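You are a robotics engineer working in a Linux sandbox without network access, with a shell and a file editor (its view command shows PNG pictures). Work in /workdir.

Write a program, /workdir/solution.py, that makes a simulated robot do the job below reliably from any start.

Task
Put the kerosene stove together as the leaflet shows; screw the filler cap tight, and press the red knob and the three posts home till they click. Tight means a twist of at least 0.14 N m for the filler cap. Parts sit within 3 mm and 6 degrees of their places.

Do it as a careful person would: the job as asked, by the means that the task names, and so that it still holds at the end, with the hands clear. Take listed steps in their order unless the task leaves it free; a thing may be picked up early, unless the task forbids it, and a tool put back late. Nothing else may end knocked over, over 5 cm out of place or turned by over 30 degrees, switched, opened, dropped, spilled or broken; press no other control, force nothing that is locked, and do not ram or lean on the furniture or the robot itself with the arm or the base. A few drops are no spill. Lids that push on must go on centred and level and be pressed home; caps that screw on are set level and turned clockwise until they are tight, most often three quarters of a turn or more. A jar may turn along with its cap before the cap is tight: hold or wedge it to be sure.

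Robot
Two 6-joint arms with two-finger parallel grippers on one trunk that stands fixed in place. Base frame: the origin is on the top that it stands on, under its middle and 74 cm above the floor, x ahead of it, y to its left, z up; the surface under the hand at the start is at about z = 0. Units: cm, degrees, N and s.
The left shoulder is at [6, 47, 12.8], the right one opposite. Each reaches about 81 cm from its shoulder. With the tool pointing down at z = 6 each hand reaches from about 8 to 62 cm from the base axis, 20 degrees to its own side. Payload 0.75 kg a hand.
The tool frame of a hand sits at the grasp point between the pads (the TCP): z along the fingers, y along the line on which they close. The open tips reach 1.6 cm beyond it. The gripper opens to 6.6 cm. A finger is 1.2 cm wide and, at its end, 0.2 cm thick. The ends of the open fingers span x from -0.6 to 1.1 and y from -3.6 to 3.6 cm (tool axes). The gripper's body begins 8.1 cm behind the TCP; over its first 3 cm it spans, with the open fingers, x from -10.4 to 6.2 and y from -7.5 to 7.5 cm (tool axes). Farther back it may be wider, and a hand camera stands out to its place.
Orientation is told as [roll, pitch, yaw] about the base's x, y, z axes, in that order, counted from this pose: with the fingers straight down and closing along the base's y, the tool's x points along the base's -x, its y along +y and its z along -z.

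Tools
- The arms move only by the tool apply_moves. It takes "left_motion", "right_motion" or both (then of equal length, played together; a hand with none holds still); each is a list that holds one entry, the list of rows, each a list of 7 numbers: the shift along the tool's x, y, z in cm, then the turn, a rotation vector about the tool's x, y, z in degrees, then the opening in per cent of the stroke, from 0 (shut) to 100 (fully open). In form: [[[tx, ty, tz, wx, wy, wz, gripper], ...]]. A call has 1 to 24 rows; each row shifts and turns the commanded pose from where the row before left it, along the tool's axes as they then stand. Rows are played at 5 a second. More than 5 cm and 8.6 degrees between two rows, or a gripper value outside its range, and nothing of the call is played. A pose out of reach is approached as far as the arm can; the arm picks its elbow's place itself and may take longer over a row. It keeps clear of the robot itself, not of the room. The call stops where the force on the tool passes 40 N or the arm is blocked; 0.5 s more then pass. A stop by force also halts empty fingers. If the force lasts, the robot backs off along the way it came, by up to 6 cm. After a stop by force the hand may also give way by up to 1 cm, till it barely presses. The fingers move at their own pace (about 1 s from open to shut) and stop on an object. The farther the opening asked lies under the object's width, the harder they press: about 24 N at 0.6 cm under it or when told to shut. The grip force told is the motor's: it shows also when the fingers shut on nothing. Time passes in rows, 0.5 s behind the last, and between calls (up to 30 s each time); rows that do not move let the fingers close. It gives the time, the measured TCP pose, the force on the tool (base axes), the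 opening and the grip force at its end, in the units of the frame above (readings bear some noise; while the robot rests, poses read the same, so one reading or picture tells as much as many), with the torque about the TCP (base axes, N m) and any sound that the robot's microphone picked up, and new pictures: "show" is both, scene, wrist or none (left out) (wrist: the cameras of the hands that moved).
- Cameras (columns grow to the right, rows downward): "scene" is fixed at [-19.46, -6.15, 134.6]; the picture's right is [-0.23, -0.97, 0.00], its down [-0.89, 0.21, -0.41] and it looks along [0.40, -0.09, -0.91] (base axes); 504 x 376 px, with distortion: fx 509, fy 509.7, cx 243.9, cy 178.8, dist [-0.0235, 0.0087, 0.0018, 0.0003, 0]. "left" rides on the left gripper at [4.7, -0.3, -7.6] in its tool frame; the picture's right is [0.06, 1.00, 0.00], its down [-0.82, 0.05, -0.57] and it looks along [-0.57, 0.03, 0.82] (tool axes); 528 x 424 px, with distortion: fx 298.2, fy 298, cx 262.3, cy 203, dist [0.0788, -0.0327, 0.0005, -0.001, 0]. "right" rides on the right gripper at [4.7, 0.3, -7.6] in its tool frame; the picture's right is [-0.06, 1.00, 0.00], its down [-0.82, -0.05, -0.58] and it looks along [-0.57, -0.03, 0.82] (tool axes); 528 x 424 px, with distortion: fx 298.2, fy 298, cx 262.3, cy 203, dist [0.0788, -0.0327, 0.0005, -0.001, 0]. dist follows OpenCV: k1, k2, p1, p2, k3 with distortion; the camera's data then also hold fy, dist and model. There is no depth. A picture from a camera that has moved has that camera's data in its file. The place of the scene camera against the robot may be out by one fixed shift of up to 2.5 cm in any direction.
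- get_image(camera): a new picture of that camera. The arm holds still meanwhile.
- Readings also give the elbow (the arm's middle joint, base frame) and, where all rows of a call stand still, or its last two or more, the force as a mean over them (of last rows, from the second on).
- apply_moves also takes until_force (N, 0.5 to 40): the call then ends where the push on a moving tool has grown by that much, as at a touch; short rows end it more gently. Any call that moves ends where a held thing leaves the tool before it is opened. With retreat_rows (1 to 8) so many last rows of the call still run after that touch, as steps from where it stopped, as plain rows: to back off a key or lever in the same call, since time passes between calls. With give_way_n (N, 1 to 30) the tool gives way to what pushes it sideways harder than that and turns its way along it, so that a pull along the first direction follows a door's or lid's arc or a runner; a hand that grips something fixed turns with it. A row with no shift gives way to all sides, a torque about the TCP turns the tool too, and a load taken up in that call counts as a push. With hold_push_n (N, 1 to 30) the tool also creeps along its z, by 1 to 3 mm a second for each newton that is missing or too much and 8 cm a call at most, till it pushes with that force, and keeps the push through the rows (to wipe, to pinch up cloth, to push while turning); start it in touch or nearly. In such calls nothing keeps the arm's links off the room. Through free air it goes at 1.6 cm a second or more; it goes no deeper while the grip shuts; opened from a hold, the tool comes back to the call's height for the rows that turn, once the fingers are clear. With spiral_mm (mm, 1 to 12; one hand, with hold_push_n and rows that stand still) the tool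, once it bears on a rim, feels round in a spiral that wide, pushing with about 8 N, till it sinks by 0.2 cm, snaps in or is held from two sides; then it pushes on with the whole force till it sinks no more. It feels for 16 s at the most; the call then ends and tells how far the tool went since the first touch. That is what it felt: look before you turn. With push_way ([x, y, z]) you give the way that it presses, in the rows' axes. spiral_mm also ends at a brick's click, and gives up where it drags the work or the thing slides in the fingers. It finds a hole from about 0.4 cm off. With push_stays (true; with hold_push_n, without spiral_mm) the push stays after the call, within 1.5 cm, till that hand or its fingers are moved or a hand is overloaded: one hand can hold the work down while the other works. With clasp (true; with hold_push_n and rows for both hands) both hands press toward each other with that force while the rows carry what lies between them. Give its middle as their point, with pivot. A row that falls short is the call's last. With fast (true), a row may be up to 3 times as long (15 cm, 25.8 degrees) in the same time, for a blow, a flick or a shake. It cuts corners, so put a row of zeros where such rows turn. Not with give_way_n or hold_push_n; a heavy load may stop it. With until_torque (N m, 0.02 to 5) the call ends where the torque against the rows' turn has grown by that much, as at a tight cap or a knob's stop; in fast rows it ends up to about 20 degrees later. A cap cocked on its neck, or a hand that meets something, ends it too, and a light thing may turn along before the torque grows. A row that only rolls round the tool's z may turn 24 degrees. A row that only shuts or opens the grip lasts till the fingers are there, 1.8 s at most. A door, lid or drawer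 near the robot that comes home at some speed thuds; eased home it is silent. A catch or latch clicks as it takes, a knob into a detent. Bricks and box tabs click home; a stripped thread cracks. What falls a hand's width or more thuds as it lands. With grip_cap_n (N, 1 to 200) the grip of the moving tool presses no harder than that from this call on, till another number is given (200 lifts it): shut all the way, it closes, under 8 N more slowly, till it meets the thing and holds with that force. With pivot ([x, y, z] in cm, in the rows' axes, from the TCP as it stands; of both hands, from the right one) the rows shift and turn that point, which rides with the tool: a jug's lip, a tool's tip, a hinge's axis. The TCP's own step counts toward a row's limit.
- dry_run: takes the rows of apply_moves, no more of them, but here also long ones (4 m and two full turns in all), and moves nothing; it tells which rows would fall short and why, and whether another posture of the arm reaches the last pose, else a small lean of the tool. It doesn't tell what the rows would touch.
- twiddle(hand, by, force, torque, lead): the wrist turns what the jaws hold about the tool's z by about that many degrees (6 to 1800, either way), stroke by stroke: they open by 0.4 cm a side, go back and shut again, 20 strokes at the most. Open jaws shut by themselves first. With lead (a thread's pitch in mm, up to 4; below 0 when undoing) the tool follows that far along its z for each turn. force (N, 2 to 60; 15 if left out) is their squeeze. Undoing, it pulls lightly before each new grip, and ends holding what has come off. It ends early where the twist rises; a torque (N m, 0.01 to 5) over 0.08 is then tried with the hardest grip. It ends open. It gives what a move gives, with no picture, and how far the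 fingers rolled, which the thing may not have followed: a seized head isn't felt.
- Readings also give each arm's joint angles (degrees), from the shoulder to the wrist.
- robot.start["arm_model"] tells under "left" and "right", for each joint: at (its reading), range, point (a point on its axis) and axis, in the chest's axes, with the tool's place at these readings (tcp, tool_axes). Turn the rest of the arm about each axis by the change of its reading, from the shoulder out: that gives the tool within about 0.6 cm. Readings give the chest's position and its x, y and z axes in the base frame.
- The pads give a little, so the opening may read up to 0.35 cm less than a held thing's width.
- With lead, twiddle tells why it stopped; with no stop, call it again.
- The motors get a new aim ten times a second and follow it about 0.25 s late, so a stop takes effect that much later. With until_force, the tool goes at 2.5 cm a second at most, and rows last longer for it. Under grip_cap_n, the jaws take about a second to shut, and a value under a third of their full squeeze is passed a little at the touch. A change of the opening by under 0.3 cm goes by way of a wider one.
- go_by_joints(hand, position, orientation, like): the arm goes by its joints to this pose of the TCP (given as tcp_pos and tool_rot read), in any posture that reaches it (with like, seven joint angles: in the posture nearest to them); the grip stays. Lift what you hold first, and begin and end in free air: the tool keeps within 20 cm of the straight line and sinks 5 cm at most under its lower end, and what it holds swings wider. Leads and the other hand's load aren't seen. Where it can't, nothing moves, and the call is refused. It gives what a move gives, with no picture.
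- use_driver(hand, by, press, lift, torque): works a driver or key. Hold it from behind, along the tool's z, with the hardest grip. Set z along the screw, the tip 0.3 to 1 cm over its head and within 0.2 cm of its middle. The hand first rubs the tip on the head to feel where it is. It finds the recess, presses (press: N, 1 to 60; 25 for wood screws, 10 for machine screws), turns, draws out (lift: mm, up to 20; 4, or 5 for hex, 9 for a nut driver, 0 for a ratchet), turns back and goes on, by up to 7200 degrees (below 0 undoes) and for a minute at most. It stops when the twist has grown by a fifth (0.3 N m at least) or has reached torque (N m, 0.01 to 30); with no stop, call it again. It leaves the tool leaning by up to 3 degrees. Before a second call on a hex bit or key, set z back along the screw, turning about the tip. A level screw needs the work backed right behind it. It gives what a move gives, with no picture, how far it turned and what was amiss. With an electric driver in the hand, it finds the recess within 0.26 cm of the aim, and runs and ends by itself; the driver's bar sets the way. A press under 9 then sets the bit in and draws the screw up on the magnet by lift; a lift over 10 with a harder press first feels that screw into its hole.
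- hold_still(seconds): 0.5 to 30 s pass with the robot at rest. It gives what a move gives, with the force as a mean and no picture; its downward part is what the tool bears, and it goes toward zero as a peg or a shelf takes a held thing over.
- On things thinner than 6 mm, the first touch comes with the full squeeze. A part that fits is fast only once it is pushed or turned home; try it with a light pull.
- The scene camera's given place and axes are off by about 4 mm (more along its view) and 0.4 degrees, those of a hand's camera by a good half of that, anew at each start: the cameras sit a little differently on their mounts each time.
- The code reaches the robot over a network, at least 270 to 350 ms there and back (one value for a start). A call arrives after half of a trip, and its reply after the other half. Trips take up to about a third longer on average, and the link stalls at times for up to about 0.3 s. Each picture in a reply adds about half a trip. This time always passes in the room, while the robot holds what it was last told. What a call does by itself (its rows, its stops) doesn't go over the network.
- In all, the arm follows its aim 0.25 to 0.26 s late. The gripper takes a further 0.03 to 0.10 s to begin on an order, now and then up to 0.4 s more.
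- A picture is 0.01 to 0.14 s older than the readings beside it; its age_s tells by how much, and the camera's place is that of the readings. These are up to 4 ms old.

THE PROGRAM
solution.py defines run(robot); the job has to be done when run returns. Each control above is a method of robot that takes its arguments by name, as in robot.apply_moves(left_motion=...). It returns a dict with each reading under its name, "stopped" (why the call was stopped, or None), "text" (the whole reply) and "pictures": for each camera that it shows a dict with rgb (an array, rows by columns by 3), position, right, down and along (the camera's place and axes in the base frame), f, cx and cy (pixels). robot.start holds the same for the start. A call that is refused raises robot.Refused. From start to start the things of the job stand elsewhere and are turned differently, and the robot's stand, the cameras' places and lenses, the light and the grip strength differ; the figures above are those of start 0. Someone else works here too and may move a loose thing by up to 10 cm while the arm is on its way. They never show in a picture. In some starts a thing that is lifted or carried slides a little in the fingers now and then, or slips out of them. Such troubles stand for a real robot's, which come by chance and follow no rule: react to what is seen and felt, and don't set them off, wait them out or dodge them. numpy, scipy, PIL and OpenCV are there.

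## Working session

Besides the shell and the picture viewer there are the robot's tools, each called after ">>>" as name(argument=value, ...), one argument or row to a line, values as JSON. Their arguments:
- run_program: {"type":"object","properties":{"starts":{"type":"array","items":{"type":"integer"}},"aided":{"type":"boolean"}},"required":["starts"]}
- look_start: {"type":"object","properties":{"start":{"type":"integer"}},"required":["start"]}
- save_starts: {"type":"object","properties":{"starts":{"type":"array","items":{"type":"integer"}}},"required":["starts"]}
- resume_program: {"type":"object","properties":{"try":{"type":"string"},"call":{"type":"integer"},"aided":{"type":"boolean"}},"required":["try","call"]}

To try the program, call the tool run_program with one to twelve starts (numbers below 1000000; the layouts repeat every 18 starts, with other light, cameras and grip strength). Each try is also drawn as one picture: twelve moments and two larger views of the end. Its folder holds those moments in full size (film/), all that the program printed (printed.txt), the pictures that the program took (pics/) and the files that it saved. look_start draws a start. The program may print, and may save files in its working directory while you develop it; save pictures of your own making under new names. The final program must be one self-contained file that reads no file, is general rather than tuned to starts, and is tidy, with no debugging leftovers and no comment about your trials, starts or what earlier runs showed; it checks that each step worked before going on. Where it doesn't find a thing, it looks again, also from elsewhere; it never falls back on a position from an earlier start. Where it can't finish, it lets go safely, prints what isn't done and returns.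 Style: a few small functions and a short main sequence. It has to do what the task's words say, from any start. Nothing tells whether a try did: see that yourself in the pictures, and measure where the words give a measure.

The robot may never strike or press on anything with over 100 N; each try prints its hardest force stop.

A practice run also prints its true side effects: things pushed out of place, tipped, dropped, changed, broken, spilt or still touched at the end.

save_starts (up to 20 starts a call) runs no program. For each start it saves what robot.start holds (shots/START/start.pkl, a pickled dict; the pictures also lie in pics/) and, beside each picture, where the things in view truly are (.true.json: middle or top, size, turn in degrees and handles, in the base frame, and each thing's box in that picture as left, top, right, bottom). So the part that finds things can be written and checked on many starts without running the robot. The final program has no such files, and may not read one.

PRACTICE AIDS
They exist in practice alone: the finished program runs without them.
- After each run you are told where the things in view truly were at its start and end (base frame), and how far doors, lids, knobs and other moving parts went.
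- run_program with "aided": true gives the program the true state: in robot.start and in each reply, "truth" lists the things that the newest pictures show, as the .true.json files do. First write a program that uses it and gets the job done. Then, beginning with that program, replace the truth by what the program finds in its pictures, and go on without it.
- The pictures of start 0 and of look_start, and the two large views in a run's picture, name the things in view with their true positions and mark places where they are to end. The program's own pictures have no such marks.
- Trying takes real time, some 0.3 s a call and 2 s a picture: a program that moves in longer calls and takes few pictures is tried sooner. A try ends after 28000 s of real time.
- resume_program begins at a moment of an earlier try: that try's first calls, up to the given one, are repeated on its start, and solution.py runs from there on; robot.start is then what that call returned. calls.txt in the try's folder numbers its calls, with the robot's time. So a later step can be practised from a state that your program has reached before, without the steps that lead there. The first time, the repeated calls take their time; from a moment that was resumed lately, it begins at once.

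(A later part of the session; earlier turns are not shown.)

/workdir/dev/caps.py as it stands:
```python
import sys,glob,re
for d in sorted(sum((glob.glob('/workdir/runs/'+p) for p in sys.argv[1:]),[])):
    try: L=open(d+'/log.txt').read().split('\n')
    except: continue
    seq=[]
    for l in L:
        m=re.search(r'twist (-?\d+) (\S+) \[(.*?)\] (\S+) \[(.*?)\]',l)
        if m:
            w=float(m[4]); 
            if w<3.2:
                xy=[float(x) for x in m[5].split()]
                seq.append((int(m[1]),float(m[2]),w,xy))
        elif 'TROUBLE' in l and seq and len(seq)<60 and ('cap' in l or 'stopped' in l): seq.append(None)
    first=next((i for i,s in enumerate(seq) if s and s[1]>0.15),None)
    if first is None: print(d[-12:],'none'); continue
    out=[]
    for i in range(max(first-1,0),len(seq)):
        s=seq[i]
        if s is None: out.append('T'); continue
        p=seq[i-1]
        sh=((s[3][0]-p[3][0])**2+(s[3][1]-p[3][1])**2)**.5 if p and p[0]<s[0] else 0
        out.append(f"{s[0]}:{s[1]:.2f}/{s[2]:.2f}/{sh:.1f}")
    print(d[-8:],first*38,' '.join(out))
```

>>> run_program(
  starts=[128,129,130,131,132,133,134,135,136,137,138,139],
)

```text
start 128: the program ran to its end; ended at 1501 s after 733 calls; force stops 1, the hardest at 47 N; side effects: none; picture: runs/040_start128/film.png
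truly, at the start (base frame, cm): stove tank middle [32.2, -23.6, 4.3], turned -89.0 degrees; burner plate middle [40.1, -3.9, 1.0], turned -91.0 degrees; narrow sleeve middle [35.1, 7.4, 3.6], turned 88.0 degrees; wide sleeve middle [53.5, -62.9, 3.6], turned 108.0 degrees; heat shield middle [20.8, -59.2, 3.0], turned 93.0 degrees; flame spreader middle [47.4, -20.0, 1.2], turned 95.0 degrees; pot ring middle [39.5, -45.0, 1.2], turned -90.0 degrees; steel post middle [25.9, 2.4, 7.2], turned 60.0 degrees; steel post middle [22.9, -2.8, 7.2], turned 60.0 degrees; steel post middle [19.8, -8.0, 7.2], turned 60.0 degrees; filler cap middle [16.1, -34.8, 0.9], turned 66.0 degrees; wick knob middle [24.4, -44.3, 1.0], turned 57.0 degrees; cinnamon cup middle [40.7, 42.5, 2.0], turned 90.0 degrees; coriander cup middle [32.3, 42.2, 2.0], turned 90.0 degrees; cup lid middle [41.0, 34.3, 0.6], turned 90.0 degrees; cardamom cup middle [32.7, 34.2, 2.0], turned 90.0 degrees
truly, at the end (base frame, cm): stove tank middle [33.4, -22.9, 4.3], turned -89.0 degrees; burner plate middle [33.4, -22.7, 9.6], turned -149.0 degrees; narrow sleeve middle [33.3, -22.8, 12.5], turned 168.0 degrees; wide sleeve middle [33.4, -22.8, 12.5], turned 34.0 degrees; heat shield middle [33.3, -22.7, 11.9], turned -158.0 degrees; flame spreader middle [33.3, -22.8, 16.6], turned 116.0 degrees; pot ring middle [33.2, -22.9, 18.4], turned 31.0 degrees; steel post middle [37.5, -29.9, 11.7], turned 91.0 degrees; filler cap middle [29.3, -16.2, 6.2], turned 23.0 degrees; cinnamon cup middle [40.7, 42.5, 2.0], turned 90.0 degrees; coriander cup middle [32.3, 42.2, 2.0], turned 90.0 degrees; cardamom cup middle [32.7, 34.2, 2.0], turned 90.0 degrees; cup lid middle [41.0, 34.3, 0.6], turned 90.0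 degrees; round spice box middle [33.5, 59.0, 1.8], turned -90.0 degrees; chilli cup middle [24.0, 43.0, 2.0], turned 90.0 degrees; pepper cup middle [24.5, 34.5, 2.0], turned 90.0 degrees

start 129: the program ran to its end; ended at 1373 s after 679 calls; force stops 0; side effects: none; picture: runs/040_start129/film.png
truly, at the start (base frame, cm): stove tank middle [33.0, -18.0, 4.3], turned -90.0 degrees; wick tube middle [24.5, 12.1, 3.1], turned 85.0 degrees; wick tube middle [24.0, 7.1, 3.1], turned 85.0 degrees; wick tube middle [23.6, 2.2, 3.1], turned 85.0 degrees; wick tube middle [23.1, -2.8, 3.1], turned 85.0 degrees; wick tube middle [28.5, 6.7, 3.1], turned 85.0 degrees; wick tube middle [28.0, 1.7, 3.1], turned 85.0 degrees; burner plate middle [45.2, 0.9, 1.0], turned -88.0 degrees; narrow sleeve middle [43.5, 14.3, 3.6], turned 92.0 degrees; wide sleeve middle [42.3, -55.4, 3.6], turned 93.0 degrees; heat shield middle [21.7, -56.7, 3.0], turned 88.0 degrees; flame spreader middle [48.4, -14.0, 1.2], turned 107.0 degrees; pot ring middle [41.5, -39.3, 1.2], turned -91.0 degrees; steel post middle [33.8, 9.8, 7.2], turned 85.0 degrees; steel post middle [33.2, 3.8, 7.2], turned 85.0 degrees; steel post middle [32.7, -2.2, 7.2], turned 85.0 degrees
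truly, at the end (base frame, cm): stove tank middle [32.8, -18.2, 4.3], turned -89.0 degrees; wick tube middle [29.9, -19.9, 7.6], turned 77.0 degrees; wick tube middle [32.7, -14.7, 7.6], turned -58.0 degrees; wick tube middle [35.7, -16.4, 7.6], turned 46.0 degrees; wick tube middle [29.8, -16.5, 7.6], turned 92.0 degrees; burner plate middle [32.8, -18.2, 9.6], turned -148.0 degrees; narrow sleeve middle [32.8, -18.2, 12.5], turned 62.0 degrees; wide sleeve middle [32.7, -18.3, 12.5], turned 20.0 degrees; heat shield middle [32.8, -18.3, 11.9], turned 180.0 degrees; flame spreader middle [32.8, -18.2, 16.6], turned 61.0 degrees; pot ring middle [32.7, -18.1, 18.4], turned 31.0 degrees; steel post middle [24.7, -18.4, 11.7], turned 16.0 degrees; steel post middle [37.0, -25.1, 11.7], turned 152.0 degrees; steel post middle [36.7, -11.1, 11.7], turned 32.0 degrees; filler cap middle [28.7, -11.4, 6.2], turned -23.0 degrees; wick knob middle [29.0, -25.1, 6.4], turned 102.0 degrees

start 130: the program ran to its end; ended at 1455 s after 723 calls; force stops 0; side effects: none; picture: runs/040_start130/film.png
truly, at the start (base frame, cm): stove tank middle [33.0, -18.0, 4.3], turned -90.0 degrees; wick tube middle [17.4, 14.3, 3.1], turned 65.0 degrees; wick tube middle [15.3, 9.8, 3.1], turned 65.0 degrees; wick tube middle [13.1, 5.3, 3.1], turned 65.0 degrees; wick tube middle [11.0, 0.7, 3.1], turned 65.0 degrees; wick tube middle [19.3, 7.9, 3.1], turned 65.0 degrees; wick tube middle [17.2, 3.3, 3.1], turned 65.0 degrees; burner plate middle [39.6, 0.9, 1.0], turned -89.0 degrees; narrow sleeve middle [39.7, 13.3, 3.6], turned 83.0 degrees; wide sleeve middle [43.5, -58.7, 3.6], turned 79.0 degrees; heat shield middle [27.3, -56.7, 3.0], turned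 99.0 degrees; flame spreader middle [48.4, -22.3, 1.2], turned 82.0 degrees; pot ring middle [38.7, -39.5, 1.2], turned -90.0 degrees; steel post middle [25.4, 8.9, 7.2], turned 65.0 degrees; steel post middle [22.8, 3.5, 7.2], turned 65.0 degrees; steel post middle [20.2, -2.0, 7.2], turned 65.0 degrees
truly, at the end (base frame, cm): stove tank middle [32.9, -18.0, 4.3], turned -90.0 degrees; burner plate middle [32.8, -18.0, 9.6], turned -90.0 degrees; narrow sleeve middle [32.8, -17.9, 12.5], turned -143.0 degrees; wide sleeve middle [32.9, -17.9, 12.5], turned 109.0 degrees; heat shield middle [32.9, -18.0, 11.9], turned 176.0 degrees; flame spreader middle [32.8, -18.0, 16.6], turned 54.0 degrees; pot ring middle [32.8, -18.0, 18.4], turned 31.0 degrees; steel post middle [24.8, -18.0, 11.7], turned 1.0 degrees; steel post middle [37.0, -25.0, 11.7], turned 131.0 degrees; steel post middle [36.9, -10.9, 11.7], turned 15.0 degrees; filler cap middle [28.9, -11.2, 6.2], turned 36.0 degrees; wick knob middle [29.0, -24.9, 6.4], turned 126.0 degrees; cinnamon cup middle [40.7, 47.5, 2.0], turned 90.0 degrees; coriander cup middle [32.3, 47.2, 2.0], turned 90.0 degrees; cardamom cup middle [32.7, 39.2, 2.0], turned 90.0 degrees; cup lid middle [41.0, 39.3, 0.6], turned 90.0 degrees

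start 131: the program ran to its end; ended at 1387 s after 720 calls; force stops 0; side effects: none; picture: runs/040_start131/film.png
truly, at the start (base frame, cm): stove tank middle [31.5, -18.6, 4.3], turned -88.0 degrees; wick tube middle [19.3, 16.5, 3.1], turned 72.0 degrees; wick tube middle [17.7, 11.7, 3.1], turned 72.0 degrees; wick tube middle [16.1, 7.0, 3.1], turned 72.0 degrees; wick tube middle [14.5, 2.2, 3.1], turned 72.0 degrees; wick tube middle [21.9, 10.3, 3.1], turned 72.0 degrees; wick tube middle [20.4, 5.5, 3.1], turned 72.0 degrees; burner plate middle [43.9, 1.3, 1.0], turned -93.0 degrees; narrow sleeve middle [44.7, 15.9, 3.6], turned 78.0 degrees; wide sleeve middle [40.0, -57.9, 3.6], turned 104.0 degrees; heat shield middle [21.9, -56.8, 3.0], turned 101.0 degrees; flame spreader middle [49.3, -20.5, 1.2], turned 113.0 degrees; pot ring middle [42.3, -40.8, 1.2], turned -90.0 degrees; steel post middle [27.8, 12.0, 7.2], turned 72.0 degrees; steel post middle [25.9, 6.3, 7.2], turned 72.0 degrees; steel post middle [24.0, 0.6, 7.2], turned 72.0 degrees
truly, at the end (base frame, cm): stove tank middle [31.5, -18.5, 4.3], turned -89.0 degrees; burner plate middle [31.5, -18.5, 9.6], turned -89.0 degrees; narrow sleeve middle [31.5, -18.5, 12.5], turned 50.0 degrees; wide sleeve middle [31.6, -18.6, 12.5], turned 119.0 degrees; heat shield middle [31.5, -18.4, 11.9], turned -168.0 degrees; flame spreader middle [31.5, -18.5, 16.6], turned 100.0 degrees; pot ring middle [31.5, -18.5, 18.4], turned 32.0 degrees; steel post middle [23.4, -18.7, 11.7], turned 2.0 degrees; steel post middle [35.7, -25.5, 11.7], turned 122.0 degrees; steel post middle [35.4, -11.4, 11.7], turned 32.0 degrees; filler cap middle [27.4, -11.8, 6.2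], turned 12.0 degrees; cinnamon cup middle [40.7, 47.5, 2.0], turned 90.0 degrees; coriander cup middle [32.3, 47.2, 2.0], turned 90.0 degrees; cardamom cup middle [32.7, 39.2, 2.0], turned 90.0 degrees; cup lid middle [41.0, 39.3, 0.6], turned 90.0 degrees; chilli cup middle [24.0, 48.0, 2.0], turned 90.0 degrees

start 132: the program ran to its end; ended at 1392 s after 688 calls; force stops 0; side effects: none; picture: runs/040_start132/film.png
truly, at the start (base frame, cm): stove tank middle [33.0, -28.0, 4.3], turned -90.0 degrees; wick tube middle [17.2, 0.8, 3.1], turned 93.0 degrees; wick tube middle [21.9, -3.9, 3.1], turned 93.0 degrees; burner plate middle [42.1, -9.7, 1.0], turned -83.0 degrees; narrow sleeve middle [34.9, 6.4, 3.6], turned 82.0 degrees; wide sleeve middle [36.7, -67.1, 3.6], turned 83.0 degrees; heat shield middle [20.7, -63.9, 3.0], turned 90.0 degrees; flame spreader middle [48.7, -25.8, 1.2], turned 88.0 degrees; pot ring middle [40.9, -49.7, 1.2], turned -91.0 degrees; steel post middle [26.7, -0.2, 7.2], turned 93.0 degrees; steel post middle [27.1, -6.1, 7.2], turned 93.0 degrees; steel post middle [27.4, -12.1, 7.2], turned 93.0 degrees; filler cap middle [14.6, -35.6, 0.9], turned 62.0 degrees; wick knob middle [23.5, -51.6, 1.0], turned 110.0 degrees; cinnamon cup middle [40.7, 37.5, 2.0], turned 90.0 degrees; round spice box middle [33.5, 54.0, 1.8], turned -90.0 degrees
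truly, at the end (base frame, cm): stove tank middle [33.0, -28.0, 4.3], turned -90.0 degrees; wick tube middle [33.0, -24.6, 7.6], turned -75.0 degrees; burner plate middle [32.9, -28.0, 9.6], turned -90.0 degrees; narrow sleeve middle [32.9, -28.0, 12.5], turned -147.0 degrees; wide sleeve middle [33.1, -28.0, 12.5], turned 115.0 degrees; heat shield middle [33.0, -28.0, 11.9], turned 167.0 degrees; flame spreader middle [32.9, -28.0, 16.6], turned 10.0 degrees; pot ring middle [33.0, -27.9, 18.4], turned -89.0 degrees; steel post middle [24.9, -28.1, 11.7], turned 31.0 degrees; steel post middle [37.1, -35.0, 11.7], turned 60.0 degrees; filler cap middle [29.0, -21.2, 6.2], turned 3.0 degrees; wick knob middle [29.1, -34.9, 6.4], turned -69.0 degrees; cinnamon cup middle [40.7, 37.5, 2.0], turned 90.0 degrees; coriander cup middle [32.3, 37.2, 2.0], turned 90.0 degrees; round spice box middle [33.5, 54.0, 1.8], turned -90.0 degrees; chilli cup middle [24.0, 38.0, 2.0], turned 90.0 degrees

start 133: the program ran to its end; ended at 1445 s after 711 calls; force stops 0; side effects: none; picture: runs/040_start133/film.png
truly, at the start (base frame, cm): stove tank middle [34.1, -18.3, 4.3], turned -91.0 degrees; wick tube middle [18.7, 15.2, 3.1], turned 68.0 degrees; wick tube middle [16.8, 10.6, 3.1], turned 68.0 degrees; wick tube middle [15.0, 5.9, 3.1], turned 68.0 degrees; wick tube middle [13.1, 1.3, 3.1], turned 68.0 degrees; wick tube middle [21.0, 8.9, 3.1], turned 68.0 degrees; wick tube middle [19.1, 4.3, 3.1], turned 68.0 degrees; burner plate middle [42.8, 0.9, 1.0], turned -97.0 degrees; narrow sleeve middle [40.6, 16.7, 3.6], turned 107.0 degrees; wide sleeve middle [38.1, -57.5, 3.6], turned 68.0 degrees; heat shield middle [22.2, -54.9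, 3.0], turned 68.0 degrees; flame spreader middle [49.4, -22.5, 1.2], turned 101.0 degrees; pot ring middle [39.5, -40.0, 1.2], turned -90.0 degrees; steel post middle [26.9, 10.3, 7.2], turned 68.0 degrees; steel post middle [24.7, 4.7, 7.2], turned 68.0 degrees; steel post middle [22.5, -0.8, 7.2], turned 68.0 degrees
truly, at the end (base frame, cm): stove tank middle [34.2, -18.2, 4.3], turned -92.0 degrees; burner plate middle [34.3, -18.3, 9.6], turned -151.0 degrees; narrow sleeve middle [34.2, -18.2, 12.5], turned 76.0 degrees; wide sleeve middle [34.2, -18.3, 12.5], turned -23.0 degrees; heat shield middle [34.2, -18.3, 11.9], turned 156.0 degrees; flame spreader middle [34.1, -18.2, 16.6], turned 98.0 degrees; pot ring middle [34.2, -18.2, 18.4], turned 29.0 degrees; steel post middle [26.1, -18.0, 11.7], turned 7.0 degrees; steel post middle [38.0, -25.3, 11.7], turned 119.0 degrees; steel post middle [38.4, -11.3, 11.7], turned 10.0 degrees; filler cap middle [30.4, -11.3, 6.2], turned 73.0 degrees; cinnamon cup middle [40.7, 47.5, 2.0], turned 90.0 degrees; coriander cup middle [32.3, 47.2, 2.0], turned 90.0 degrees; cardamom cup middle [32.7, 39.2, 2.0], turned 90.0 degrees; cup lid middle [41.0, 39.3, 0.6], turned 90.0 degrees; chilli cup middle [24.0, 48.0, 2.0], turned 90.0 degrees

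start 134: the program ran to its end; ended at 872 s after 1451 calls; force stops 0; side effects: none; picture: runs/040_start134/film.png
truly, at the start (base frame, cm): stove tank middle [32.8, -23.7, 4.3], turned -91.0 degrees; wick tube middle [21.1, 11.3, 3.1], turned 85.0 degrees; wick tube middle [20.6, 6.3, 3.1], turned 85.0 degrees; wick tube middle [20.2, 1.3, 3.1], turned 85.0 degrees; wick tube middle [19.8, -3.7, 3.1], turned 85.0 degrees; wick tube middle [25.1, 5.9, 3.1], turned 85.0 degrees; wick tube middle [24.7, 0.9, 3.1], turned 85.0 degrees; burner plate middle [45.9, -4.4, 1.0], turned -87.0 degrees; narrow sleeve middle [42.1, 8.9, 3.6], turned 117.0 degrees; wide sleeve middle [45.6, -61.5, 3.6], turned 80.0 degrees; heat shield middle [22.6, -56.0, 3.0], turned 75.0 degrees; flame spreader middle [49.6, -26.7, 1.2], turned 107.0 degrees; pot ring middle [39.5, -45.0, 1.2], turned -90.0 degrees; steel post middle [30.4, 9.0, 7.2], turned 85.0 degrees; steel post middle [29.9, 3.0, 7.2], turned 85.0 degrees; steel post middle [29.4, -3.0, 7.2], turned 85.0 degrees
truly, at the end (base frame, cm): stove tank middle [32.8, -23.7, 4.3], turned -91.0 degrees; wick tube middle [21.1, 11.3, 3.1], turned 85.0 degrees; wick tube middle [20.6, 6.3, 3.1], turned 85.0 degrees; wick tube middle [20.2, 1.3, 3.1], turned 85.0 degrees; wick tube middle [19.8, -3.7, 3.1], turned 85.0 degrees; wick tube middle [25.1, 5.9, 3.1], turned 85.0 degrees; wick tube middle [24.7, 0.9, 3.1], turned 85.0 degrees; burner plate middle [45.9, -4.4, 1.0], turned -87.0 degrees; narrow sleeve middle [42.1, 8.9, 3.6], turned 117.0 degrees; wide sleeve middle [45.6, -61.5, 3.6], turned 80.0 degrees; heat shield middle [22.6, -56.0, 3.0], turned 75.0 degrees; flame spreader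 middle [49.6, -26.7, 1.2], turned 107.0 degrees; pot ring middle [39.5, -45.0, 1.2], turned -90.0 degrees; steel post middle [30.4, 9.0, 7.2], turned 85.0 degrees; steel post middle [29.9, 3.0, 7.2], turned 85.0 degrees; steel post middle [29.4, -3.0, 7.2], turned 85.0 degrees
Stopped: the cap is out of reach. Not fitted: cap, tube, tube, tube, tube, tube, tube, plate, shield, wide sleeve, narrow sleeve, spreader, post, post, post, ring.

start 135: the program ran to its end; ended at 1564 s after 774 calls; force stops 0; side effects: none; picture: runs/040_start135/film.png
truly, at the start (base frame, cm): stove tank middle [33.0, -18.0, 4.3], turned -90.0 degrees; wick tube middle [24.0, 12.9, 3.1], turned 79.0 degrees; wick tube middle [23.1, 8.0, 3.1], turned 79.0 degrees; wick tube middle [22.2, 3.1, 3.1], turned 79.0 degrees; wick tube middle [21.3, -1.8, 3.1], turned 79.0 degrees; wick tube middle [27.5, 7.2, 3.1], turned 79.0 degrees; wick tube middle [26.6, 2.2, 3.1], turned 79.0 degrees; burner plate middle [45.0, 0.3, 1.0], turned -87.0 degrees; narrow sleeve middle [44.7, 14.7, 3.6], turned 60.0 degrees; wide sleeve middle [39.9, -57.9, 3.6], turned 78.0 degrees; heat shield middle [22.1, -55.6, 3.0], turned 120.0 degrees; flame spreader middle [48.6, -23.6, 1.2], turned 69.0 degrees; pot ring middle [39.5, -40.0, 1.2], turned -90.0 degrees; steel post middle [33.1, 9.7, 7.2], turned 79.0 degrees; steel post middle [32.0, 3.8, 7.2], turned 79.0 degrees; steel post middle [30.9, -2.1, 7.2], turned 79.0 degrees
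truly, at the end (base frame, cm): stove tank middle [32.9, -18.1, 4.3], turned -90.0 degrees; burner plate middle [33.0, -18.1, 9.6], turned -90.0 degrees; narrow sleeve middle [32.9, -18.1, 12.5], turned 26.0 degrees; wide sleeve middle [32.9, -18.1, 12.5], turned 109.0 degrees; heat shield middle [33.0, -18.0, 11.9], turned 172.0 degrees; flame spreader middle [32.9, -18.1, 16.6], turned 29.0 degrees; pot ring middle [32.9, -18.1, 18.4], turned 31.0 degrees; steel post middle [24.8, -18.2, 11.7], turned 16.0 degrees; steel post middle [37.0, -25.1, 11.7], turned 134.0 degrees; steel post middle [36.9, -11.0, 11.7], turned 70.0 degrees; filler cap middle [28.9, -11.3, 6.2], turned 69.0 degrees; wick knob middle [29.0, -25.0, 6.4], turned 111.0 degrees; cinnamon cup middle [40.7, 47.5, 2.0], turned 90.0 degrees; coriander cup middle [32.3, 47.2, 2.0], turned 90.0 degrees; cardamom cup middle [32.7, 39.2, 2.0], turned 90.0 degrees; cup lid middle [41.0, 39.3, 0.6], turned 90.0 degrees

start 136: the program ran to its end; ended at 1590 s after 791 calls; force stops 0; side effects: none; picture: runs/040_start136/film.png
truly, at the start (base frame, cm): stove tank middle [33.0, -18.0, 4.3], turned -90.0 degrees; wick tube middle [18.5, 16.3, 3.1], turned 85.0 degrees; wick tube middle [18.0, 11.3, 3.1], turned 85.0 degrees; wick tube middle [17.6, 6.4, 3.1], turned 85.0 degrees; wick tube middle [17.2, 1.4, 3.1], turned 85.0 degrees; wick tube middle [22.5, 11.0, 3.1], turned 85.0 degrees; wick tube middle [22.1, 6.0, 3.1], turned 85.0 degrees; burner plate middle [40.5, 1.3, 1.0], turned -91.0 degrees; narrow sleeve middle [43.8, 16.2, 3.6], turned 86.0 degrees; wide sleeve middle [43.7, -58.9, 3.6], turned 83.0 degrees; heat shield middle [24.8, -54.5, 3.0],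 turned 98.0 degrees; flame spreader middle [48.8, -16.1, 1.2], turned 59.0 degrees; pot ring middle [44.6, -40.3, 1.2], turned -93.0 degrees; steel post middle [27.8, 14.0, 7.2], turned 85.0 degrees; steel post middle [27.3, 8.0, 7.2], turned 85.0 degrees; steel post middle [26.7, 2.1, 7.2], turned 85.0 degrees
truly, at the end (base frame, cm): stove tank middle [33.0, -18.0, 4.3], turned -90.0 degrees; wick tube middle [35.9, -16.2, 7.6], turned 30.0 degrees; burner plate middle [32.9, -18.0, 9.6], turned -150.0 degrees; narrow sleeve middle [33.0, -18.0, 12.5], turned 87.0 degrees; wide sleeve middle [32.9, -18.1, 12.5], turned 24.0 degrees; heat shield middle [33.0, -18.0, 11.9], turned -170.0 degrees; flame spreader middle [32.9, -18.0, 16.6], turned 11.0 degrees; pot ring middle [32.9, -17.9, 18.4], turned 30.0 degrees; steel post middle [24.9, -18.0, 11.7], turned 15.0 degrees; steel post middle [37.0, -25.0, 11.7], turned 134.0 degrees; steel post middle [37.0, -11.0, 11.7], turned 15.0 degrees; filler cap middle [29.0, -11.1, 6.2], turned 19.0 degrees; cinnamon cup middle [40.7, 47.5, 2.0], turned 90.0 degrees; coriander cup middle [32.3, 47.2, 2.0], turned 90.0 degrees; cardamom cup middle [32.7, 39.2, 2.0], turned 90.0 degrees; cup lid middle [41.0, 39.3, 0.6], turned 90.0 degrees

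start 137: the program ran to its end; ended at 1522 s after 778 calls; force stops 0; side effects: none; picture: runs/040_start137/film.png
truly, at the start (base frame, cm): stove tank middle [32.8, -18.6, 4.3], turned -88.0 degrees; wick tube middle [24.2, 10.2, 3.1], turned 92.0 degrees; wick tube middle [24.3, 5.2, 3.1], turned 92.0 degrees; wick tube middle [24.5, 0.2, 3.1], turned 92.0 degrees; wick tube middle [24.6, -4.8, 3.1], turned 92.0 degrees; wick tube middle [28.8, 5.3, 3.1], turned 92.0 degrees; wick tube middle [29.0, 0.3, 3.1], turned 92.0 degrees; burner plate middle [45.2, 0.9, 1.0], turned -94.0 degrees; narrow sleeve middle [42.5, 16.2, 3.6], turned 90.0 degrees; wide sleeve middle [47.1, -58.4, 3.6], turned 106.0 degrees; heat shield middle [23.4, -56.5, 3.0], turned 94.0 degrees; flame spreader middle [48.8, -16.1, 1.2], turned 80.0 degrees; pot ring middle [39.5, -40.0, 1.2], turned -90.0 degrees; steel post middle [33.7, 8.9, 7.2], turned 92.0 degrees; steel post middle [33.9, 2.9, 7.2], turned 92.0 degrees; steel post middle [34.1, -3.1, 7.2], turned 92.0 degrees
truly, at the end (base frame, cm): stove tank middle [32.6, -18.6, 4.3], turned -87.0 degrees; burner plate middle [32.6, -18.6, 9.6], turned -148.0 degrees; narrow sleeve middle [32.6, -18.6, 12.5], turned 16.0 degrees; wide sleeve middle [32.7, -18.6, 12.5], turned 122.0 degrees; heat shield middle [32.7, -18.7, 11.9], turned 169.0 degrees; flame spreader middle [32.5, -18.7, 16.6], turned 36.0 degrees; pot ring middle [32.6, -18.7, 18.4], turned 33.0 degrees; steel post middle [24.5, -19.0, 11.7], turned 34.0 degrees; steel post middle [37.0, -25.5, 11.7], turned 168.0 degrees; steel post middle [36.4, -11.4, 11.7], turned 94.0 degrees; filler cap middle [28.4, -12.0, 6.2], turned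 68.0 degrees; wick knob middle [29.0, -25.7, 6.4], turned 158.0 degrees; cinnamon cup middle [40.7, 47.5, 2.0], turned 90.0 degrees; coriander cup middle [32.3, 47.2, 2.0], turned 90.0 degrees; turmeric cup middle [32.1, 31.2, 2.0], turned 90.0 degrees; round spice box middle [33.5, 64.0, 1.8], turned -90.0 degrees

start 138: the program ran to its end; ended at 1311 s after 652 calls; force stops 0; side effects: none; picture: runs/040_start138/film.png
truly, at the start (base frame, cm): stove tank middle [33.0, -28.0, 4.3], turned -90.0 degrees; wick tube middle [16.8, 4.3, 3.1], turned 73.0 degrees; wick tube middle [15.4, -0.5, 3.1], turned 73.0 degrees; wick tube middle [14.0, -5.3, 3.1], turned 73.0 degrees; wick tube middle [12.5, -10.0, 3.1], turned 73.0 degrees; wick tube middle [19.7, -1.8, 3.1], turned 73.0 degrees; wick tube middle [18.3, -6.6, 3.1], turned 73.0 degrees; burner plate middle [43.3, -10.0, 1.0], turned -94.0 degrees; narrow sleeve middle [37.9, 3.0, 3.6], turned 126.0 degrees; wide sleeve middle [41.6, -68.2, 3.6], turned 106.0 degrees; heat shield middle [20.3, -63.4, 3.0], turned 87.0 degrees; flame spreader middle [50.0, -33.9, 1.2], turned 91.0 degrees; pot ring middle [43.0, -50.4, 1.2], turned -88.0 degrees; steel post middle [25.5, 0.1, 7.2], turned 73.0 degrees; steel post middle [23.8, -5.6, 7.2], turned 73.0 degrees; steel post middle [22.0, -11.3, 7.2], turned 73.0 degrees
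truly, at the end (base frame, cm): stove tank middle [33.0, -28.0, 4.3], turned -90.0 degrees; burner plate middle [32.9, -28.0, 9.6], turned -150.0 degrees; narrow sleeve middle [32.9, -28.1, 12.5], turned -9.0 degrees; wide sleeve middle [33.0, -28.0, 12.5], turned 166.0 degrees; heat shield middle [33.0, -28.0, 11.9], turned 163.0 degrees; flame spreader middle [33.0, -28.1, 16.6], turned 78.0 degrees; pot ring middle [32.9, -28.0, 18.4], turned 30.0 degrees; steel post middle [24.9, -28.0, 11.7], turned 0.0 degrees; steel post middle [37.0, -35.0, 11.7], turned 120.0 degrees; steel post middle [37.0, -21.0, 11.7], turned -31.0 degrees; filler cap middle [29.0, -21.2, 6.2], turned 126.0 degrees; cinnamon cup middle [40.7, 37.5, 2.0], turned 90.0 degrees; round spice box middle [33.5, 54.0, 1.8], turned -90.0 degrees; coriander cup middle [32.3, 37.2, 2.0], turned 90.0 degrees; chilli cup middle [24.0, 38.0, 2.0], turned 90.0 degrees; cardamom cup middle [32.7, 29.2, 2.0], turned 90.0 degrees

start 139: the program ran to its end; ended at 1652 s after 819 calls; force stops 0; side effects: none; picture: runs/040_start139/film.png
truly, at the start (base frame, cm): stove tank middle [32.5, -18.5, 4.3], turned -89.0 degrees; wick tube middle [16.0, 13.9, 3.1], turned 76.0 degrees; wick tube middle [14.8, 9.0, 3.1], turned 76.0 degrees; wick tube middle [13.6, 4.2, 3.1], turned 76.0 degrees; wick tube middle [12.4, -0.7, 3.1], turned 76.0 degrees; wick tube middle [19.2, 7.9, 3.1], turned 76.0 degrees; wick tube middle [18.0, 3.1, 3.1], turned 76.0 degrees; burner plate middle [44.7, -0.5, 1.0], turned -90.0 degrees; narrow sleeve middle [48.8, 11.2, 3.6], turned 127.0 degrees; wide sleeve middle [46.1, -57.4, 3.6], turned 88.0 degrees; heat shield middle [24.3, -55.2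, 3.0], turned 105.0 degrees; flame spreader middle [47.5, -22.9, 1.2], turned 92.0 degrees; pot ring middle [42.0, -41.0, 1.2], turned -90.0 degrees; steel post middle [24.9, 10.2, 7.2], turned 76.0 degrees; steel post middle [23.4, 4.3, 7.2], turned 76.0 degrees; steel post middle [22.0, -1.5, 7.2], turned 76.0 degrees
truly, at the end (base frame, cm): stove tank middle [32.5, -18.5, 4.3], turned -89.0 degrees; burner plate middle [32.5, -18.5, 9.6], turned -90.0 degrees; narrow sleeve middle [32.5, -18.5, 12.5], turned -97.0 degrees; wide sleeve middle [32.5, -18.6, 12.5], turned 16.0 degrees; heat shield middle [32.5, -18.6, 11.9], turned -176.0 degrees; flame spreader middle [32.4, -18.6, 16.6], turned 28.0 degrees; pot ring middle [32.4, -18.4, 18.4], turned 32.0 degrees; steel post middle [24.4, -18.7, 11.7], turned 2.0 degrees; steel post middle [36.7, -25.5, 11.7], turned 46.0 degrees; steel post middle [36.4, -11.4, 11.7], turned 31.0 degrees; wick knob middle [28.7, -25.5, 6.4], turned 105.0 degrees; cinnamon cup middle [40.7, 47.5, 2.0], turned 90.0 degrees; coriander cup middle [32.3, 47.2, 2.0], turned 90.0 degrees; cardamom cup middle [32.7, 39.2, 2.0], turned 90.0 degrees; cup lid middle [41.0, 39.3, 0.6], turned 90.0 degrees; chilli cup middle [24.0, 48.0, 2.0], turned 90.0 degrees
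```

```bash
cd /workdir; for d in runs/040_*; do echo "== $d"; grep -E "TROUBLE|Trace|Error|examined|stopped in" $d/log.txt | sed -E 's/np.float64\(([0-9.]{4})[0-9]*\)/\1/; s/array//' | cut -c1-150 | uniq -f2 -c | head -14; done; python3 dev/caps.py '040*' | cut -c1-200
```

```text
== runs/040_start128
      2 [345 699] TROUBLE the tube has caught on a rim
      1 [536 1083] TROUBLE the spreader is not where it was
      1 [548 1113]   >> apply_moves stops so far: 1, the hardest at 47 N | stopped in row 20 (right hand): the force on the tool passed its limit at 47 N (the
      1 [554 1129] examined [ 46.8  -20.71   0.  ] (([ 54.19, -22.29,   2.98]), 88, 0.27, 446)
      1 [598 1218] examined [ 46.69 -11.04   0.  ] (([ 46.8 , -11.12,   1.21]), 1, 0.54, 529)
== runs/040_start129
      1 [300 599] TROUBLE the tube has caught on a rim
      1 [624 1271] TROUBLE the post has caught on a rim
== runs/040_start130
      4 [248 498] TROUBLE the tube has caught on a rim
      2 [430 854] TROUBLE the plate has not gone home
      1 [651 1310] TROUBLE the post has caught on a rim
== runs/040_start131
      5 [252 489] TROUBLE the tube has caught on a rim
== runs/040_start132
      1 [299 598] TROUBLE the tube has caught on a rim
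      1 [466 929] TROUBLE the narrow sleeve is not where it was
      1 [482 962] examined [34.38  6.67  0.  ] (([28.58,  9.5 ,  3.6 ]), 0, 0.53, 569)
== runs/040_start133
      1 [417 840]   >> apply_moves stopped in row 22 (right hand): the held thing left the tool; the commanded pose is now the measured one
      1 [417 840] TROUBLE the shield has left the fingers
      1 [427 857] examined [ 35.16 -38.88   0.  ] (([ 32.25, -34.62,   3.36]), 4, 0.53, 667)
      1 [663 1351] TROUBLE the post has caught on a rim
== runs/040_start134
      1 [91 195] TROUBLE the fingers missed the cap
      1 [97 206] TROUBLE the cap is not where it was
      1 [110 236] examined [ 15.55 -29.87   0.  ] (([ 11.01, -37.45,   0.91]), 0, 0.50, 158)
     18 [182 236] TROUBLE the cap is out of reach
== runs/040_start135
      1 [258 498] TROUBLE the tube has caught on a rim
      1 [425 827]   >> apply_moves stopped in row 11 (right hand): the held thing left the tool; the commanded pose is now the measured one
      1 [425 827] TROUBLE the shield has left the fingers
      1 [438 846] examined [ 29.98 -49.81   0.  ] (([ 26.68, -53.23,   2.95]), 0, 0.51, 637)
      1 [448 885]   >> apply_moves stopped in row 18 (right hand): the held thing left the tool; the commanded pose is now the measured one
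      1 [448 885] TROUBLE the shield has left the fingers
      1 [467 927] examined [ 35.92 -36.25   0.  ] (([ 34.02, -41.81,   4.28]), 10, 0.50, 1264)
      1 [562 1138]   >> apply_moves stopped in row 8 (left hand): the held thing left the tool; the commanded pose is now the measured one
      1 [562 1138] TROUBLE the narrow sleeve has left the fingers
      1 [576 1166] examined [42.65  8.44  0.  ] (([44.12, 13.67,  3.64]), 0, 0.47, 332)
== runs/040_start136
      3 [276 555] TROUBLE the tube has caught on a rim
      1 [457 913] TROUBLE the fingers missed the wide sleeve
      1 [463 926] TROUBLE the wide sleeve is not where it was
      1 [479 960] examined [ 43.07 -58.8    0.  ] (([ 49.96, -56.35,   3.65]), 0, 0.62, 1220)
      5 [656 1340] TROUBLE the post has caught on a rim
== runs/040_start137
      1 [72 150] TROUBLE the fingers missed the knob
      1 [81 163] TROUBLE the knob is not where it was
      1 [96 200] examined [ 23.71 -44.     0.  ] (([ 26.81, -39.24,   0.93]), 2, 0.60, 190)
      5 [264 530] TROUBLE the tube has caught on a rim
== runs/040_start138
      1 [313 628] TROUBLE the tube has caught on a rim
== runs/040_start139
      3 [269 533] TROUBLE the tube has caught on a rim
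      1 [445 876] TROUBLE the plate has not gone home
      1 [582 1154] TROUBLE the fingers missed the narrow sleeve
      1 [588 1166] TROUBLE the narrow sleeve is not where it was
      1 [605 1203] examined [38.07  1.55  0.  ] (([37.3, -5.6,  2.3]), 92, 0.27, 548)
      1 [650 1297] examined [40.09 -7.34  0.  ] (([40.12, -7.32,  3.6 ]), 0, 0.59, 656)
      1 [768 1555] TROUBLE the post has caught on a rim
start128 2698 25:0.06/2.70/0.0 40:0.22/2.70/0.0 55:0.22/2.73/0.1 70:0.23/2.67/0.1 85:0.32/2.67/0.0
start129 2660 10:0.09/2.62/0.0 25:0.29/2.62/0.0 40:0.56/2.62/0.0 55:0.27/2.67/0.1 70:0.58/2.62/0.0
start130 2660 10:0.09/2.64/0.0 25:0.19/2.64/0.0 40:0.42/2.64/0.0 55:0.25/2.70/0.1 70:0.43/2.64/0.1 85:0.27/2.70/0.0
start131 2660 10:0.09/2.68/0.0 25:0.24/2.68/0.0 40:0.37/2.68/0.0 55:0.22/2.68/0.1 70:0.31/2.68/0.1
start132 2698 25:0.02/2.67/0.0 40:0.16/2.67/0.0 55:0.27/2.67/0.0 70:0.21/2.70/0.0 85:0.15/2.70/0.1 100:0.26/2.70/0.0
start133 2698 25:0.02/2.66/0.2 40:0.22/2.63/0.0 55:0.34/2.63/0.1 70:0.27/2.69/0.0 85:0.07/2.66/0.1
040_start134 none
start135 2660 10:0.14/2.65/0.0 25:0.28/2.65/0.0 40:0.28/2.67/0.0 55:0.16/2.69/0.1 70:0.29/2.67/0.0
start136 2698 25:0.15/2.64/0.0 40:0.21/2.64/0.0 55:0.30/2.64/0.0 70:0.26/2.68/0.0 85:0.31/2.64/0.1
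start137 2660 10:0.06/2.62/0.0 25:0.25/2.62/0.0 40:0.48/2.65/0.0 55:0.20/2.69/0.2 70:0.41/2.65/0.1
start138 2660 10:0.10/2.71/0.0 25:0.16/2.71/0.0 40:0.16/2.70/0.0 55:0.31/2.67/0.0 70:0.23/2.71/0.0 85:0.15/2.68/0.0 100:0.25/2.71/0.0
start139 2660 10:0.12/2.64/0.0 25:0.23/2.64/0.0 40:0.29/2.64/0.1 55:0.30/2.71/0.0 70:0.30/2.64/0.1
```

```bash
cd /workdir && sed -n '/^\[533 /,/^\[554 /p' runs/040_start128/log.txt | cut -c1-330 | head -40; cat dev/calls.py; python3 dev/calls.py 040_start128 540 552 | cut -c1-250
```

```text
[533 1072] stove 0.42 1112 [-0.17 -0.14  0.02  0.03  0.01 -0.27]
[533 1072] view 95 narrow sleeve 0.42 1112
[533 1072]    burner narrow sleeve 0.7 153 [ 0.15 -0.01  0.05 -0.01  0.01]
[533 1072]    tank [ 31.76 -24.2   -0.02] 1.28 0.06
[533 1072] check 0.71 153 [-0.05  0.02  0.15 -0.28 -0.43 -0.  ]
[533 1072] view 96 check 0.71
[533 1072] CHECKPOINT 533 spreader
[533 1072] grasp spreader cost 1.95 lean 8.0 heading 105.0 [ 46.8  -20.71   0.  ]
[535 1082]    play 22 miss [ 0.21  0.28  0.08  0.18 -0.03  0.43] cm [-0.17  0.18 -0.27] w 6.59 F [-3.7, -1.4, 0.2]
[536 1083] found 0.14 175 [ 1.9   2.56  0.   -0.    0.    0.  ]
[536 1083] view 97 pre spreader 0.14
[536 1083] TROUBLE the spreader is not where it was
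[537 1086]    play 1 miss [ 0.04 -0.02  0.   -0.14  0.26  0.09] cm [-0.08 -0.05 -0.  ] w 6.59 F [-3.3, -2.5, -0.6]
[538 1088]    play 4 miss [-0.07  0.75 -0.22 -0.14  0.21  0.14] cm [ 0.07 -0.08 -0.53] w 6.59 F [-0.1, -1.3, -1.9]
[539 1090]    play 1 miss [ 0.04 -0.01 -0.07 -0.13  0.32  0.08] cm [-0.07 -0.05  0.03] w 6.59 F [-4.1, -2.8, -0.4]
[541 1094]    play 16 miss [ 0.14 -0.08 -0.27 -0.02 -0.04  0.06] cm [0.05 0.14 0.21] w 6.59 F [-0.6, 0.1, 0.2]
[544 1101]    play 18 miss [ 0.05  0.38 -0.25 -0.16  0.51  0.21] cm [-0.07  0.   -0.18] w 6.59 F [-3.8, -1.1, -0.4]
[548 1113]   >> apply_moves stops so far: 1, the hardest at 47 N | stopped in row 20 (right hand): the force on the tool passed its limit at 47 N (the readings are from after the stop); the commanded pose is now the measured one
[549 1114]   >> go_by_joints stops so far: 1, the hardest at 47 N
[551 1121]   >> apply_moves stops so far: 1, the hardest at 47 N
[552 1126]   >> apply_moves stops so far: 1, the hardest at 47 N
[553 1128]   >> apply_moves stops so far: 1, the hardest at 47 N
[553 1128]    play 50 miss [ 0.26 -0.39  0.37  0.09 -0.19  0.33] cm [-0.17  0.13  0.01] w 6.59 F [-2.1, 0.9, -0.2]
[554 1129]   >> apply_moves stops so far: 1, the hardest at 47 N
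import pickle,sys,numpy as np
np.set_printoptions(precision=1, suppress=True, linewidth=220)
L=pickle.load(open(f'runs/{sys.argv[1]}/log.pkl','rb'))
for e in L:
    if int(sys.argv[2])<=e.get('call',-1)<=int(sys.argv[3]) and 'r' in e and e['name']!='dry_run':
        r=e['r']; k=[k for k in e['kw'] if k.endswith('_motion')]; side=k[0][:-7] if k else e['kw'].get('hand')
        print(e['call'],r['clock'],e['name'][:5],side,len(e['kw'][k[0]][0]) if k else '',np.array(r[side+'_joint angles'])[[0,1,3,4,5,6]],np.array(r[side+'_tcp_pos']),r[side+'_force'],r[side+'_width'],r.get('heard') or '',(r['stopped'] or '')[:90])
541 1094.4 apply right 17 [33.1 12.2 84.9  2.3 80.4  5.5] [ 41.4 -23.   17.2] [-0.6, 0.1, 0.2] 6.59  
542 1095.5 apply right 1 [33.1 12.3 84.9  2.3 80.4  5.5] [ 41.5 -23.   17.1] [-0.6, 0.2, 0.6] 6.59  
544 1100.9 apply right 19 [ 10.5  14.9  90.4  23.   71.4 -82.7] [ 47.9 -31.7  13.8] [-3.8, -1.1, -0.4] 6.59  
545 1102.0 apply right 1 [ 10.5  14.9  90.4  23.   71.4 -82.7] [ 47.9 -31.7  13.8] [-3.7, -0.3, -0.6] 6.59  
547 1108.5 apply right 24 [ 46.3 -30.7 119.5 -20.6  58.   25.7] [ 31.5 -28.9  26.6] [2.0, 2.0, 2.6] 6.59  
548 1113.2 apply right 21 [ 78.4 -24.6 143.3 -59.8  48.2 116.2] [ 24.1 -22.8  15.2] [-0.4, 0.7, -1.6] 6.59  stopped in row 20 (right hand): the force on the tool passed its limit at 47 N (the readin
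549 1114.3 go_by right  [ 78.4 -24.9 143.3 -59.6  48.1 116.5] [ 24.1 -22.8  15.3] [-0.2, -0.1, -1.8] 6.59  
551 1120.7 apply right 24 [ 34.8 -50.8 143.8   1.1  47.4   8. ] [ 24.9 -33.5  19.4] [-1.2, 0.6, 1.1] 6.59  
552 1126.4 apply right 24 [ -11.   -21.6  144.2   63.9   46.8 -106.3] [ 35.8 -39.5  14. ] [-2.4, 0.9, -0.9] 6.59  
```

```bash
cd /workdir && sed -n '/^\[84 /,/^\[125 /p' runs/040_start134/log.txt | cut -c1-260 | head -70
```

```text
[84 177] stove 0.58 717 [-0.03  0.07 -0.01  0.    0.    0.1 ]
[84 177] view 24 knob 0.58 717
[84 177] check 0.7 61 [ 0.01  0.03  0.13  0.04  0.27 -0.  ]
[84 177] view 25 check 0.70
[84 177] CHECKPOINT 84 cap
[84 177] grasp cap cost 2.33 lean 0.0 heading 60.0 [ 15.67 -29.69   0.  ]
[86 184]    play 16 miss [-0.14 -0.3   0.17 -0.05 -0.06 -0.3 ] cm [ 0.03 -0.08  0.03] w 6.55 F [-1.0, -0.9, 0.0]
[87 185] found 0.7 64 [-0.21  0.02 -0.    0.   -0.    0.  ]
[87 185] view 26 pre cap 0.70
[88 188]    play 2 miss [-0.01 -0.25  0.16  0.13 -0.09 -0.03] cm [-0.05 -0.02  0.02] w 4.56 F [1.3, -0.7, 1.9]
[89 190]    play 4 miss [-0.   -0.3   0.12 -0.13  0.2   0.16] cm [-0.02 -0.1   0.06] w 4.56 F [0.5, -0.5, 1.1]
[89 190] at grip [ 0.1  -0.03 -0.06  0.09  0.02  0.07]
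[90 193] closed 0.0 20.6 off [ 0.18 -0.08  0.08  0.1   0.21 -0.12]
[91 195]    play 1 miss [ 0.08 -0.11 -0.06 -0.13  0.46 -0.05] cm [-0.04 -0.09  0.06] w 4.6 F [0.1, 1.2, -2.2]
[91 195] TROUBLE the fingers missed the cap
[92 197]    play 1 miss [-0.09 -0.07  0.03  0.28 -0.07 -0.28] cm [-0.03  0.03  0.01] w 5.3 F [-0.2, 1.0, -2.5]
[93 199]    play 5 miss [ 0.01 -0.3  -0.23  0.32  0.43 -0.6 ] cm [-0.06  0.08  0.2 ] w 5.3 F [0.2, 0.3, -2.1]
[94 201]    play 1 miss [-0.05 -0.23 -0.01  0.24  0.04 -0.18] cm [-0.04  0.04  0.08] w 6.59 F [1.4, 2.2, -1.5]
[94 201] grasp cap cost 2.35 lean 0.0 heading 60.0 [ 15.55 -29.87  -0.  ]
[96 205]    play 2 miss [ 0.06 -0.53 -0.01 -0.26  0.36 -0.11] cm [ 0.02 -0.1   0.19] w 6.59 F [1.0, -0.8, -2.6]
[97 206] found 0.13 20 [-3.39  0.79 -0.   -0.   -0.    0.  ]
[97 206] view 27 pre cap 0.13
[97 206] TROUBLE the cap is not where it was
[98 209]    play 1 miss [ 0.03 -0.1  -0.1   0.11 -0.1   0.08] cm [0.01 0.11 0.08] w 6.59 F [0.9, 2.7, 0.3]
[99 210]    play 4 miss [-0.08 -0.53  0.04  0.26  0.18 -0.49] cm [-0.09 -0.04  0.16] w 6.59 F [-1.3, 0.1, -2.1]
[100 212]    play 1 miss [ 0.05 -0.12  0.    0.11  0.02 -0.08] cm [-0.05  0.02  0.04] w 6.59 F [0.2, 1.2, 0.7]
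[102 215]    play 5 miss [ 0.24 -0.61  0.17  0.02  0.06  0.13] cm [-0.11 -0.07  0.06] w 6.59 F [1.5, 2.0, 1.5]
[105 222]    play 21 miss [ 0.28  0.34  0.06  0.06 -0.28  0.05] cm [-0.14  0.04 -0.14] w 6.59 F [0.3, -0.3, 1.0]
[109 235]    play 44 miss [-0.21  0.13  0.28 -0.04  0.06  0.14] cm [-0.14 -0.08 -0.16] w 6.59 F [-1.7, -0.4, -1.7]
[110 236] view 28 survey
[110 236] view 29 survey
[110 236] view 30 survey
[110 236] examined [ 15.55 -29.87   0.  ] (array([ 11.01, -37.45,   0.91]), 0, np.float64(0.5061779158041512), 158)
[110 236] grasp cap cost 19.3 lean 16.0 heading 75.0 [ 11.01 -37.44   0.01]
[111 236]   >> dry_run right hand would fall short: row 15 (row 15: the arm would meet the robot's body; short by 4.2 cm and 0.0 degrees; no clear posture reaches the last pose from here)
[112 236]   >> dry_run right hand would fall short: row 15, 16 (row 15: the arm would meet the robot's body; short by 0.4 cm and 1.0 degrees; no clear posture reaches the last pose from here)
[113 236]   >> dry_run right hand would fall short: row 13, 14 (row 13: the arm would meet the robot's body; short by 0.5 cm and 1.0 degrees; no clear posture reaches the last pose from here)
[113 236] grasp cap cost 19.54 lean 40.0 heading -165.0 [ 11.01 -37.44   0.01]
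[114 236]   >> dry_run right hand would fall short: row 6, 7, 8, 9, 10, 11, 12, 13, 14 (row 6: the arm would meet the robot's body; short by 0.5 cm and 4.0 degrees; no clear posture reaches the last pose from here)
[115 236]   >> dry_run right hand would fall short: row 10, 11, 12, 13, 14, 15, 16 (row 10: the arm would meet the robot's body; short by 0.8 cm and 7.0 degrees; no clear posture reaches the last pose from here)
[116 236]   >> dry_run right hand would fall short: row 13, 14, 15, 16, 17, 18 (row 13: the arm would meet the robot's body; short by 0.9 cm and 5.0 degrees; no clear posture reaches the last pose from here)
[116 236] grasp cap cost 19.84 lean 24.0 heading 90.0 [ 11.01 -37.44   0.01]
[117 236]   >> dry_run right hand would fall short: row 15, 16 (row 15: the arm would meet the robot's body; short by 1.7 cm and 2.0 degrees; no clear posture reaches the last pose from here)
[118 236]   >> dry_run right hand would fall short: row 16, 17 (row 16: the arm would meet the robot's body; short by 1.8 cm and 3.0 degrees; no clear posture reaches the last pose from here)
[119 236]   >> dry_run right hand would fall short: row 14, 15 (row 14: the arm would meet the robot's body; short by 1.8 cm and 2.0 degrees; no clear posture reaches the last pose from here)
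[119 236] grasp cap cost 19.93 lean 32.0 heading 105.0 [ 11.01 -37.44   0.01]
[120 236]   >> dry_run right hand would fall short: row 17, 18 (row 17: the arm would meet the robot's body; short by 3.1 cm and 4.0 degrees; no clear posture reaches the last pose from here)
[121 236]   >> dry_run right hand would fall short: row 16, 17 (row 16: the arm would meet the robot's body; short by 2.9 cm and 4.0 degrees; no clear posture reaches the last pose from here)
[122 236]   >> dry_run right hand would fall short: row 15, 16 (row 15: the arm would meet the robot's body; short by 2.9 cm and 4.0 degrees; no clear posture reaches the last pose from here)
[122 236] grasp cap cost 20.25 lean 32.0 heading 75.0 [ 11.01 -37.44   0.01]
[123 236]   >> dry_run right hand would fall short: row 18 (row 18: the arm would meet the robot's body; short by 3.4 cm and 0.0 degrees; no clear posture reaches the last pose from here; it does with the tool turned by [-29.0, 7.0, -1.0] degrees about the bas
[124 236]   >> dry_run right hand would fall short: row 17 (row 17: the arm would meet the robot's body; short by 3.5 cm and 0.0 degrees; no clear posture reaches the last pose from here; it does with the tool turned by [-29.0, 7.0, -1.0] degrees about the bas
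[125 236]   >> dry_run right hand would fall short: row 16 (row 16: the arm would meet the robot's body; short by 3.1 cm and 0.0 degrees; no clear posture reaches the last pose from here; it does with the tool turned by [-29.0, 7.0, -1.0] degrees about the bas
```

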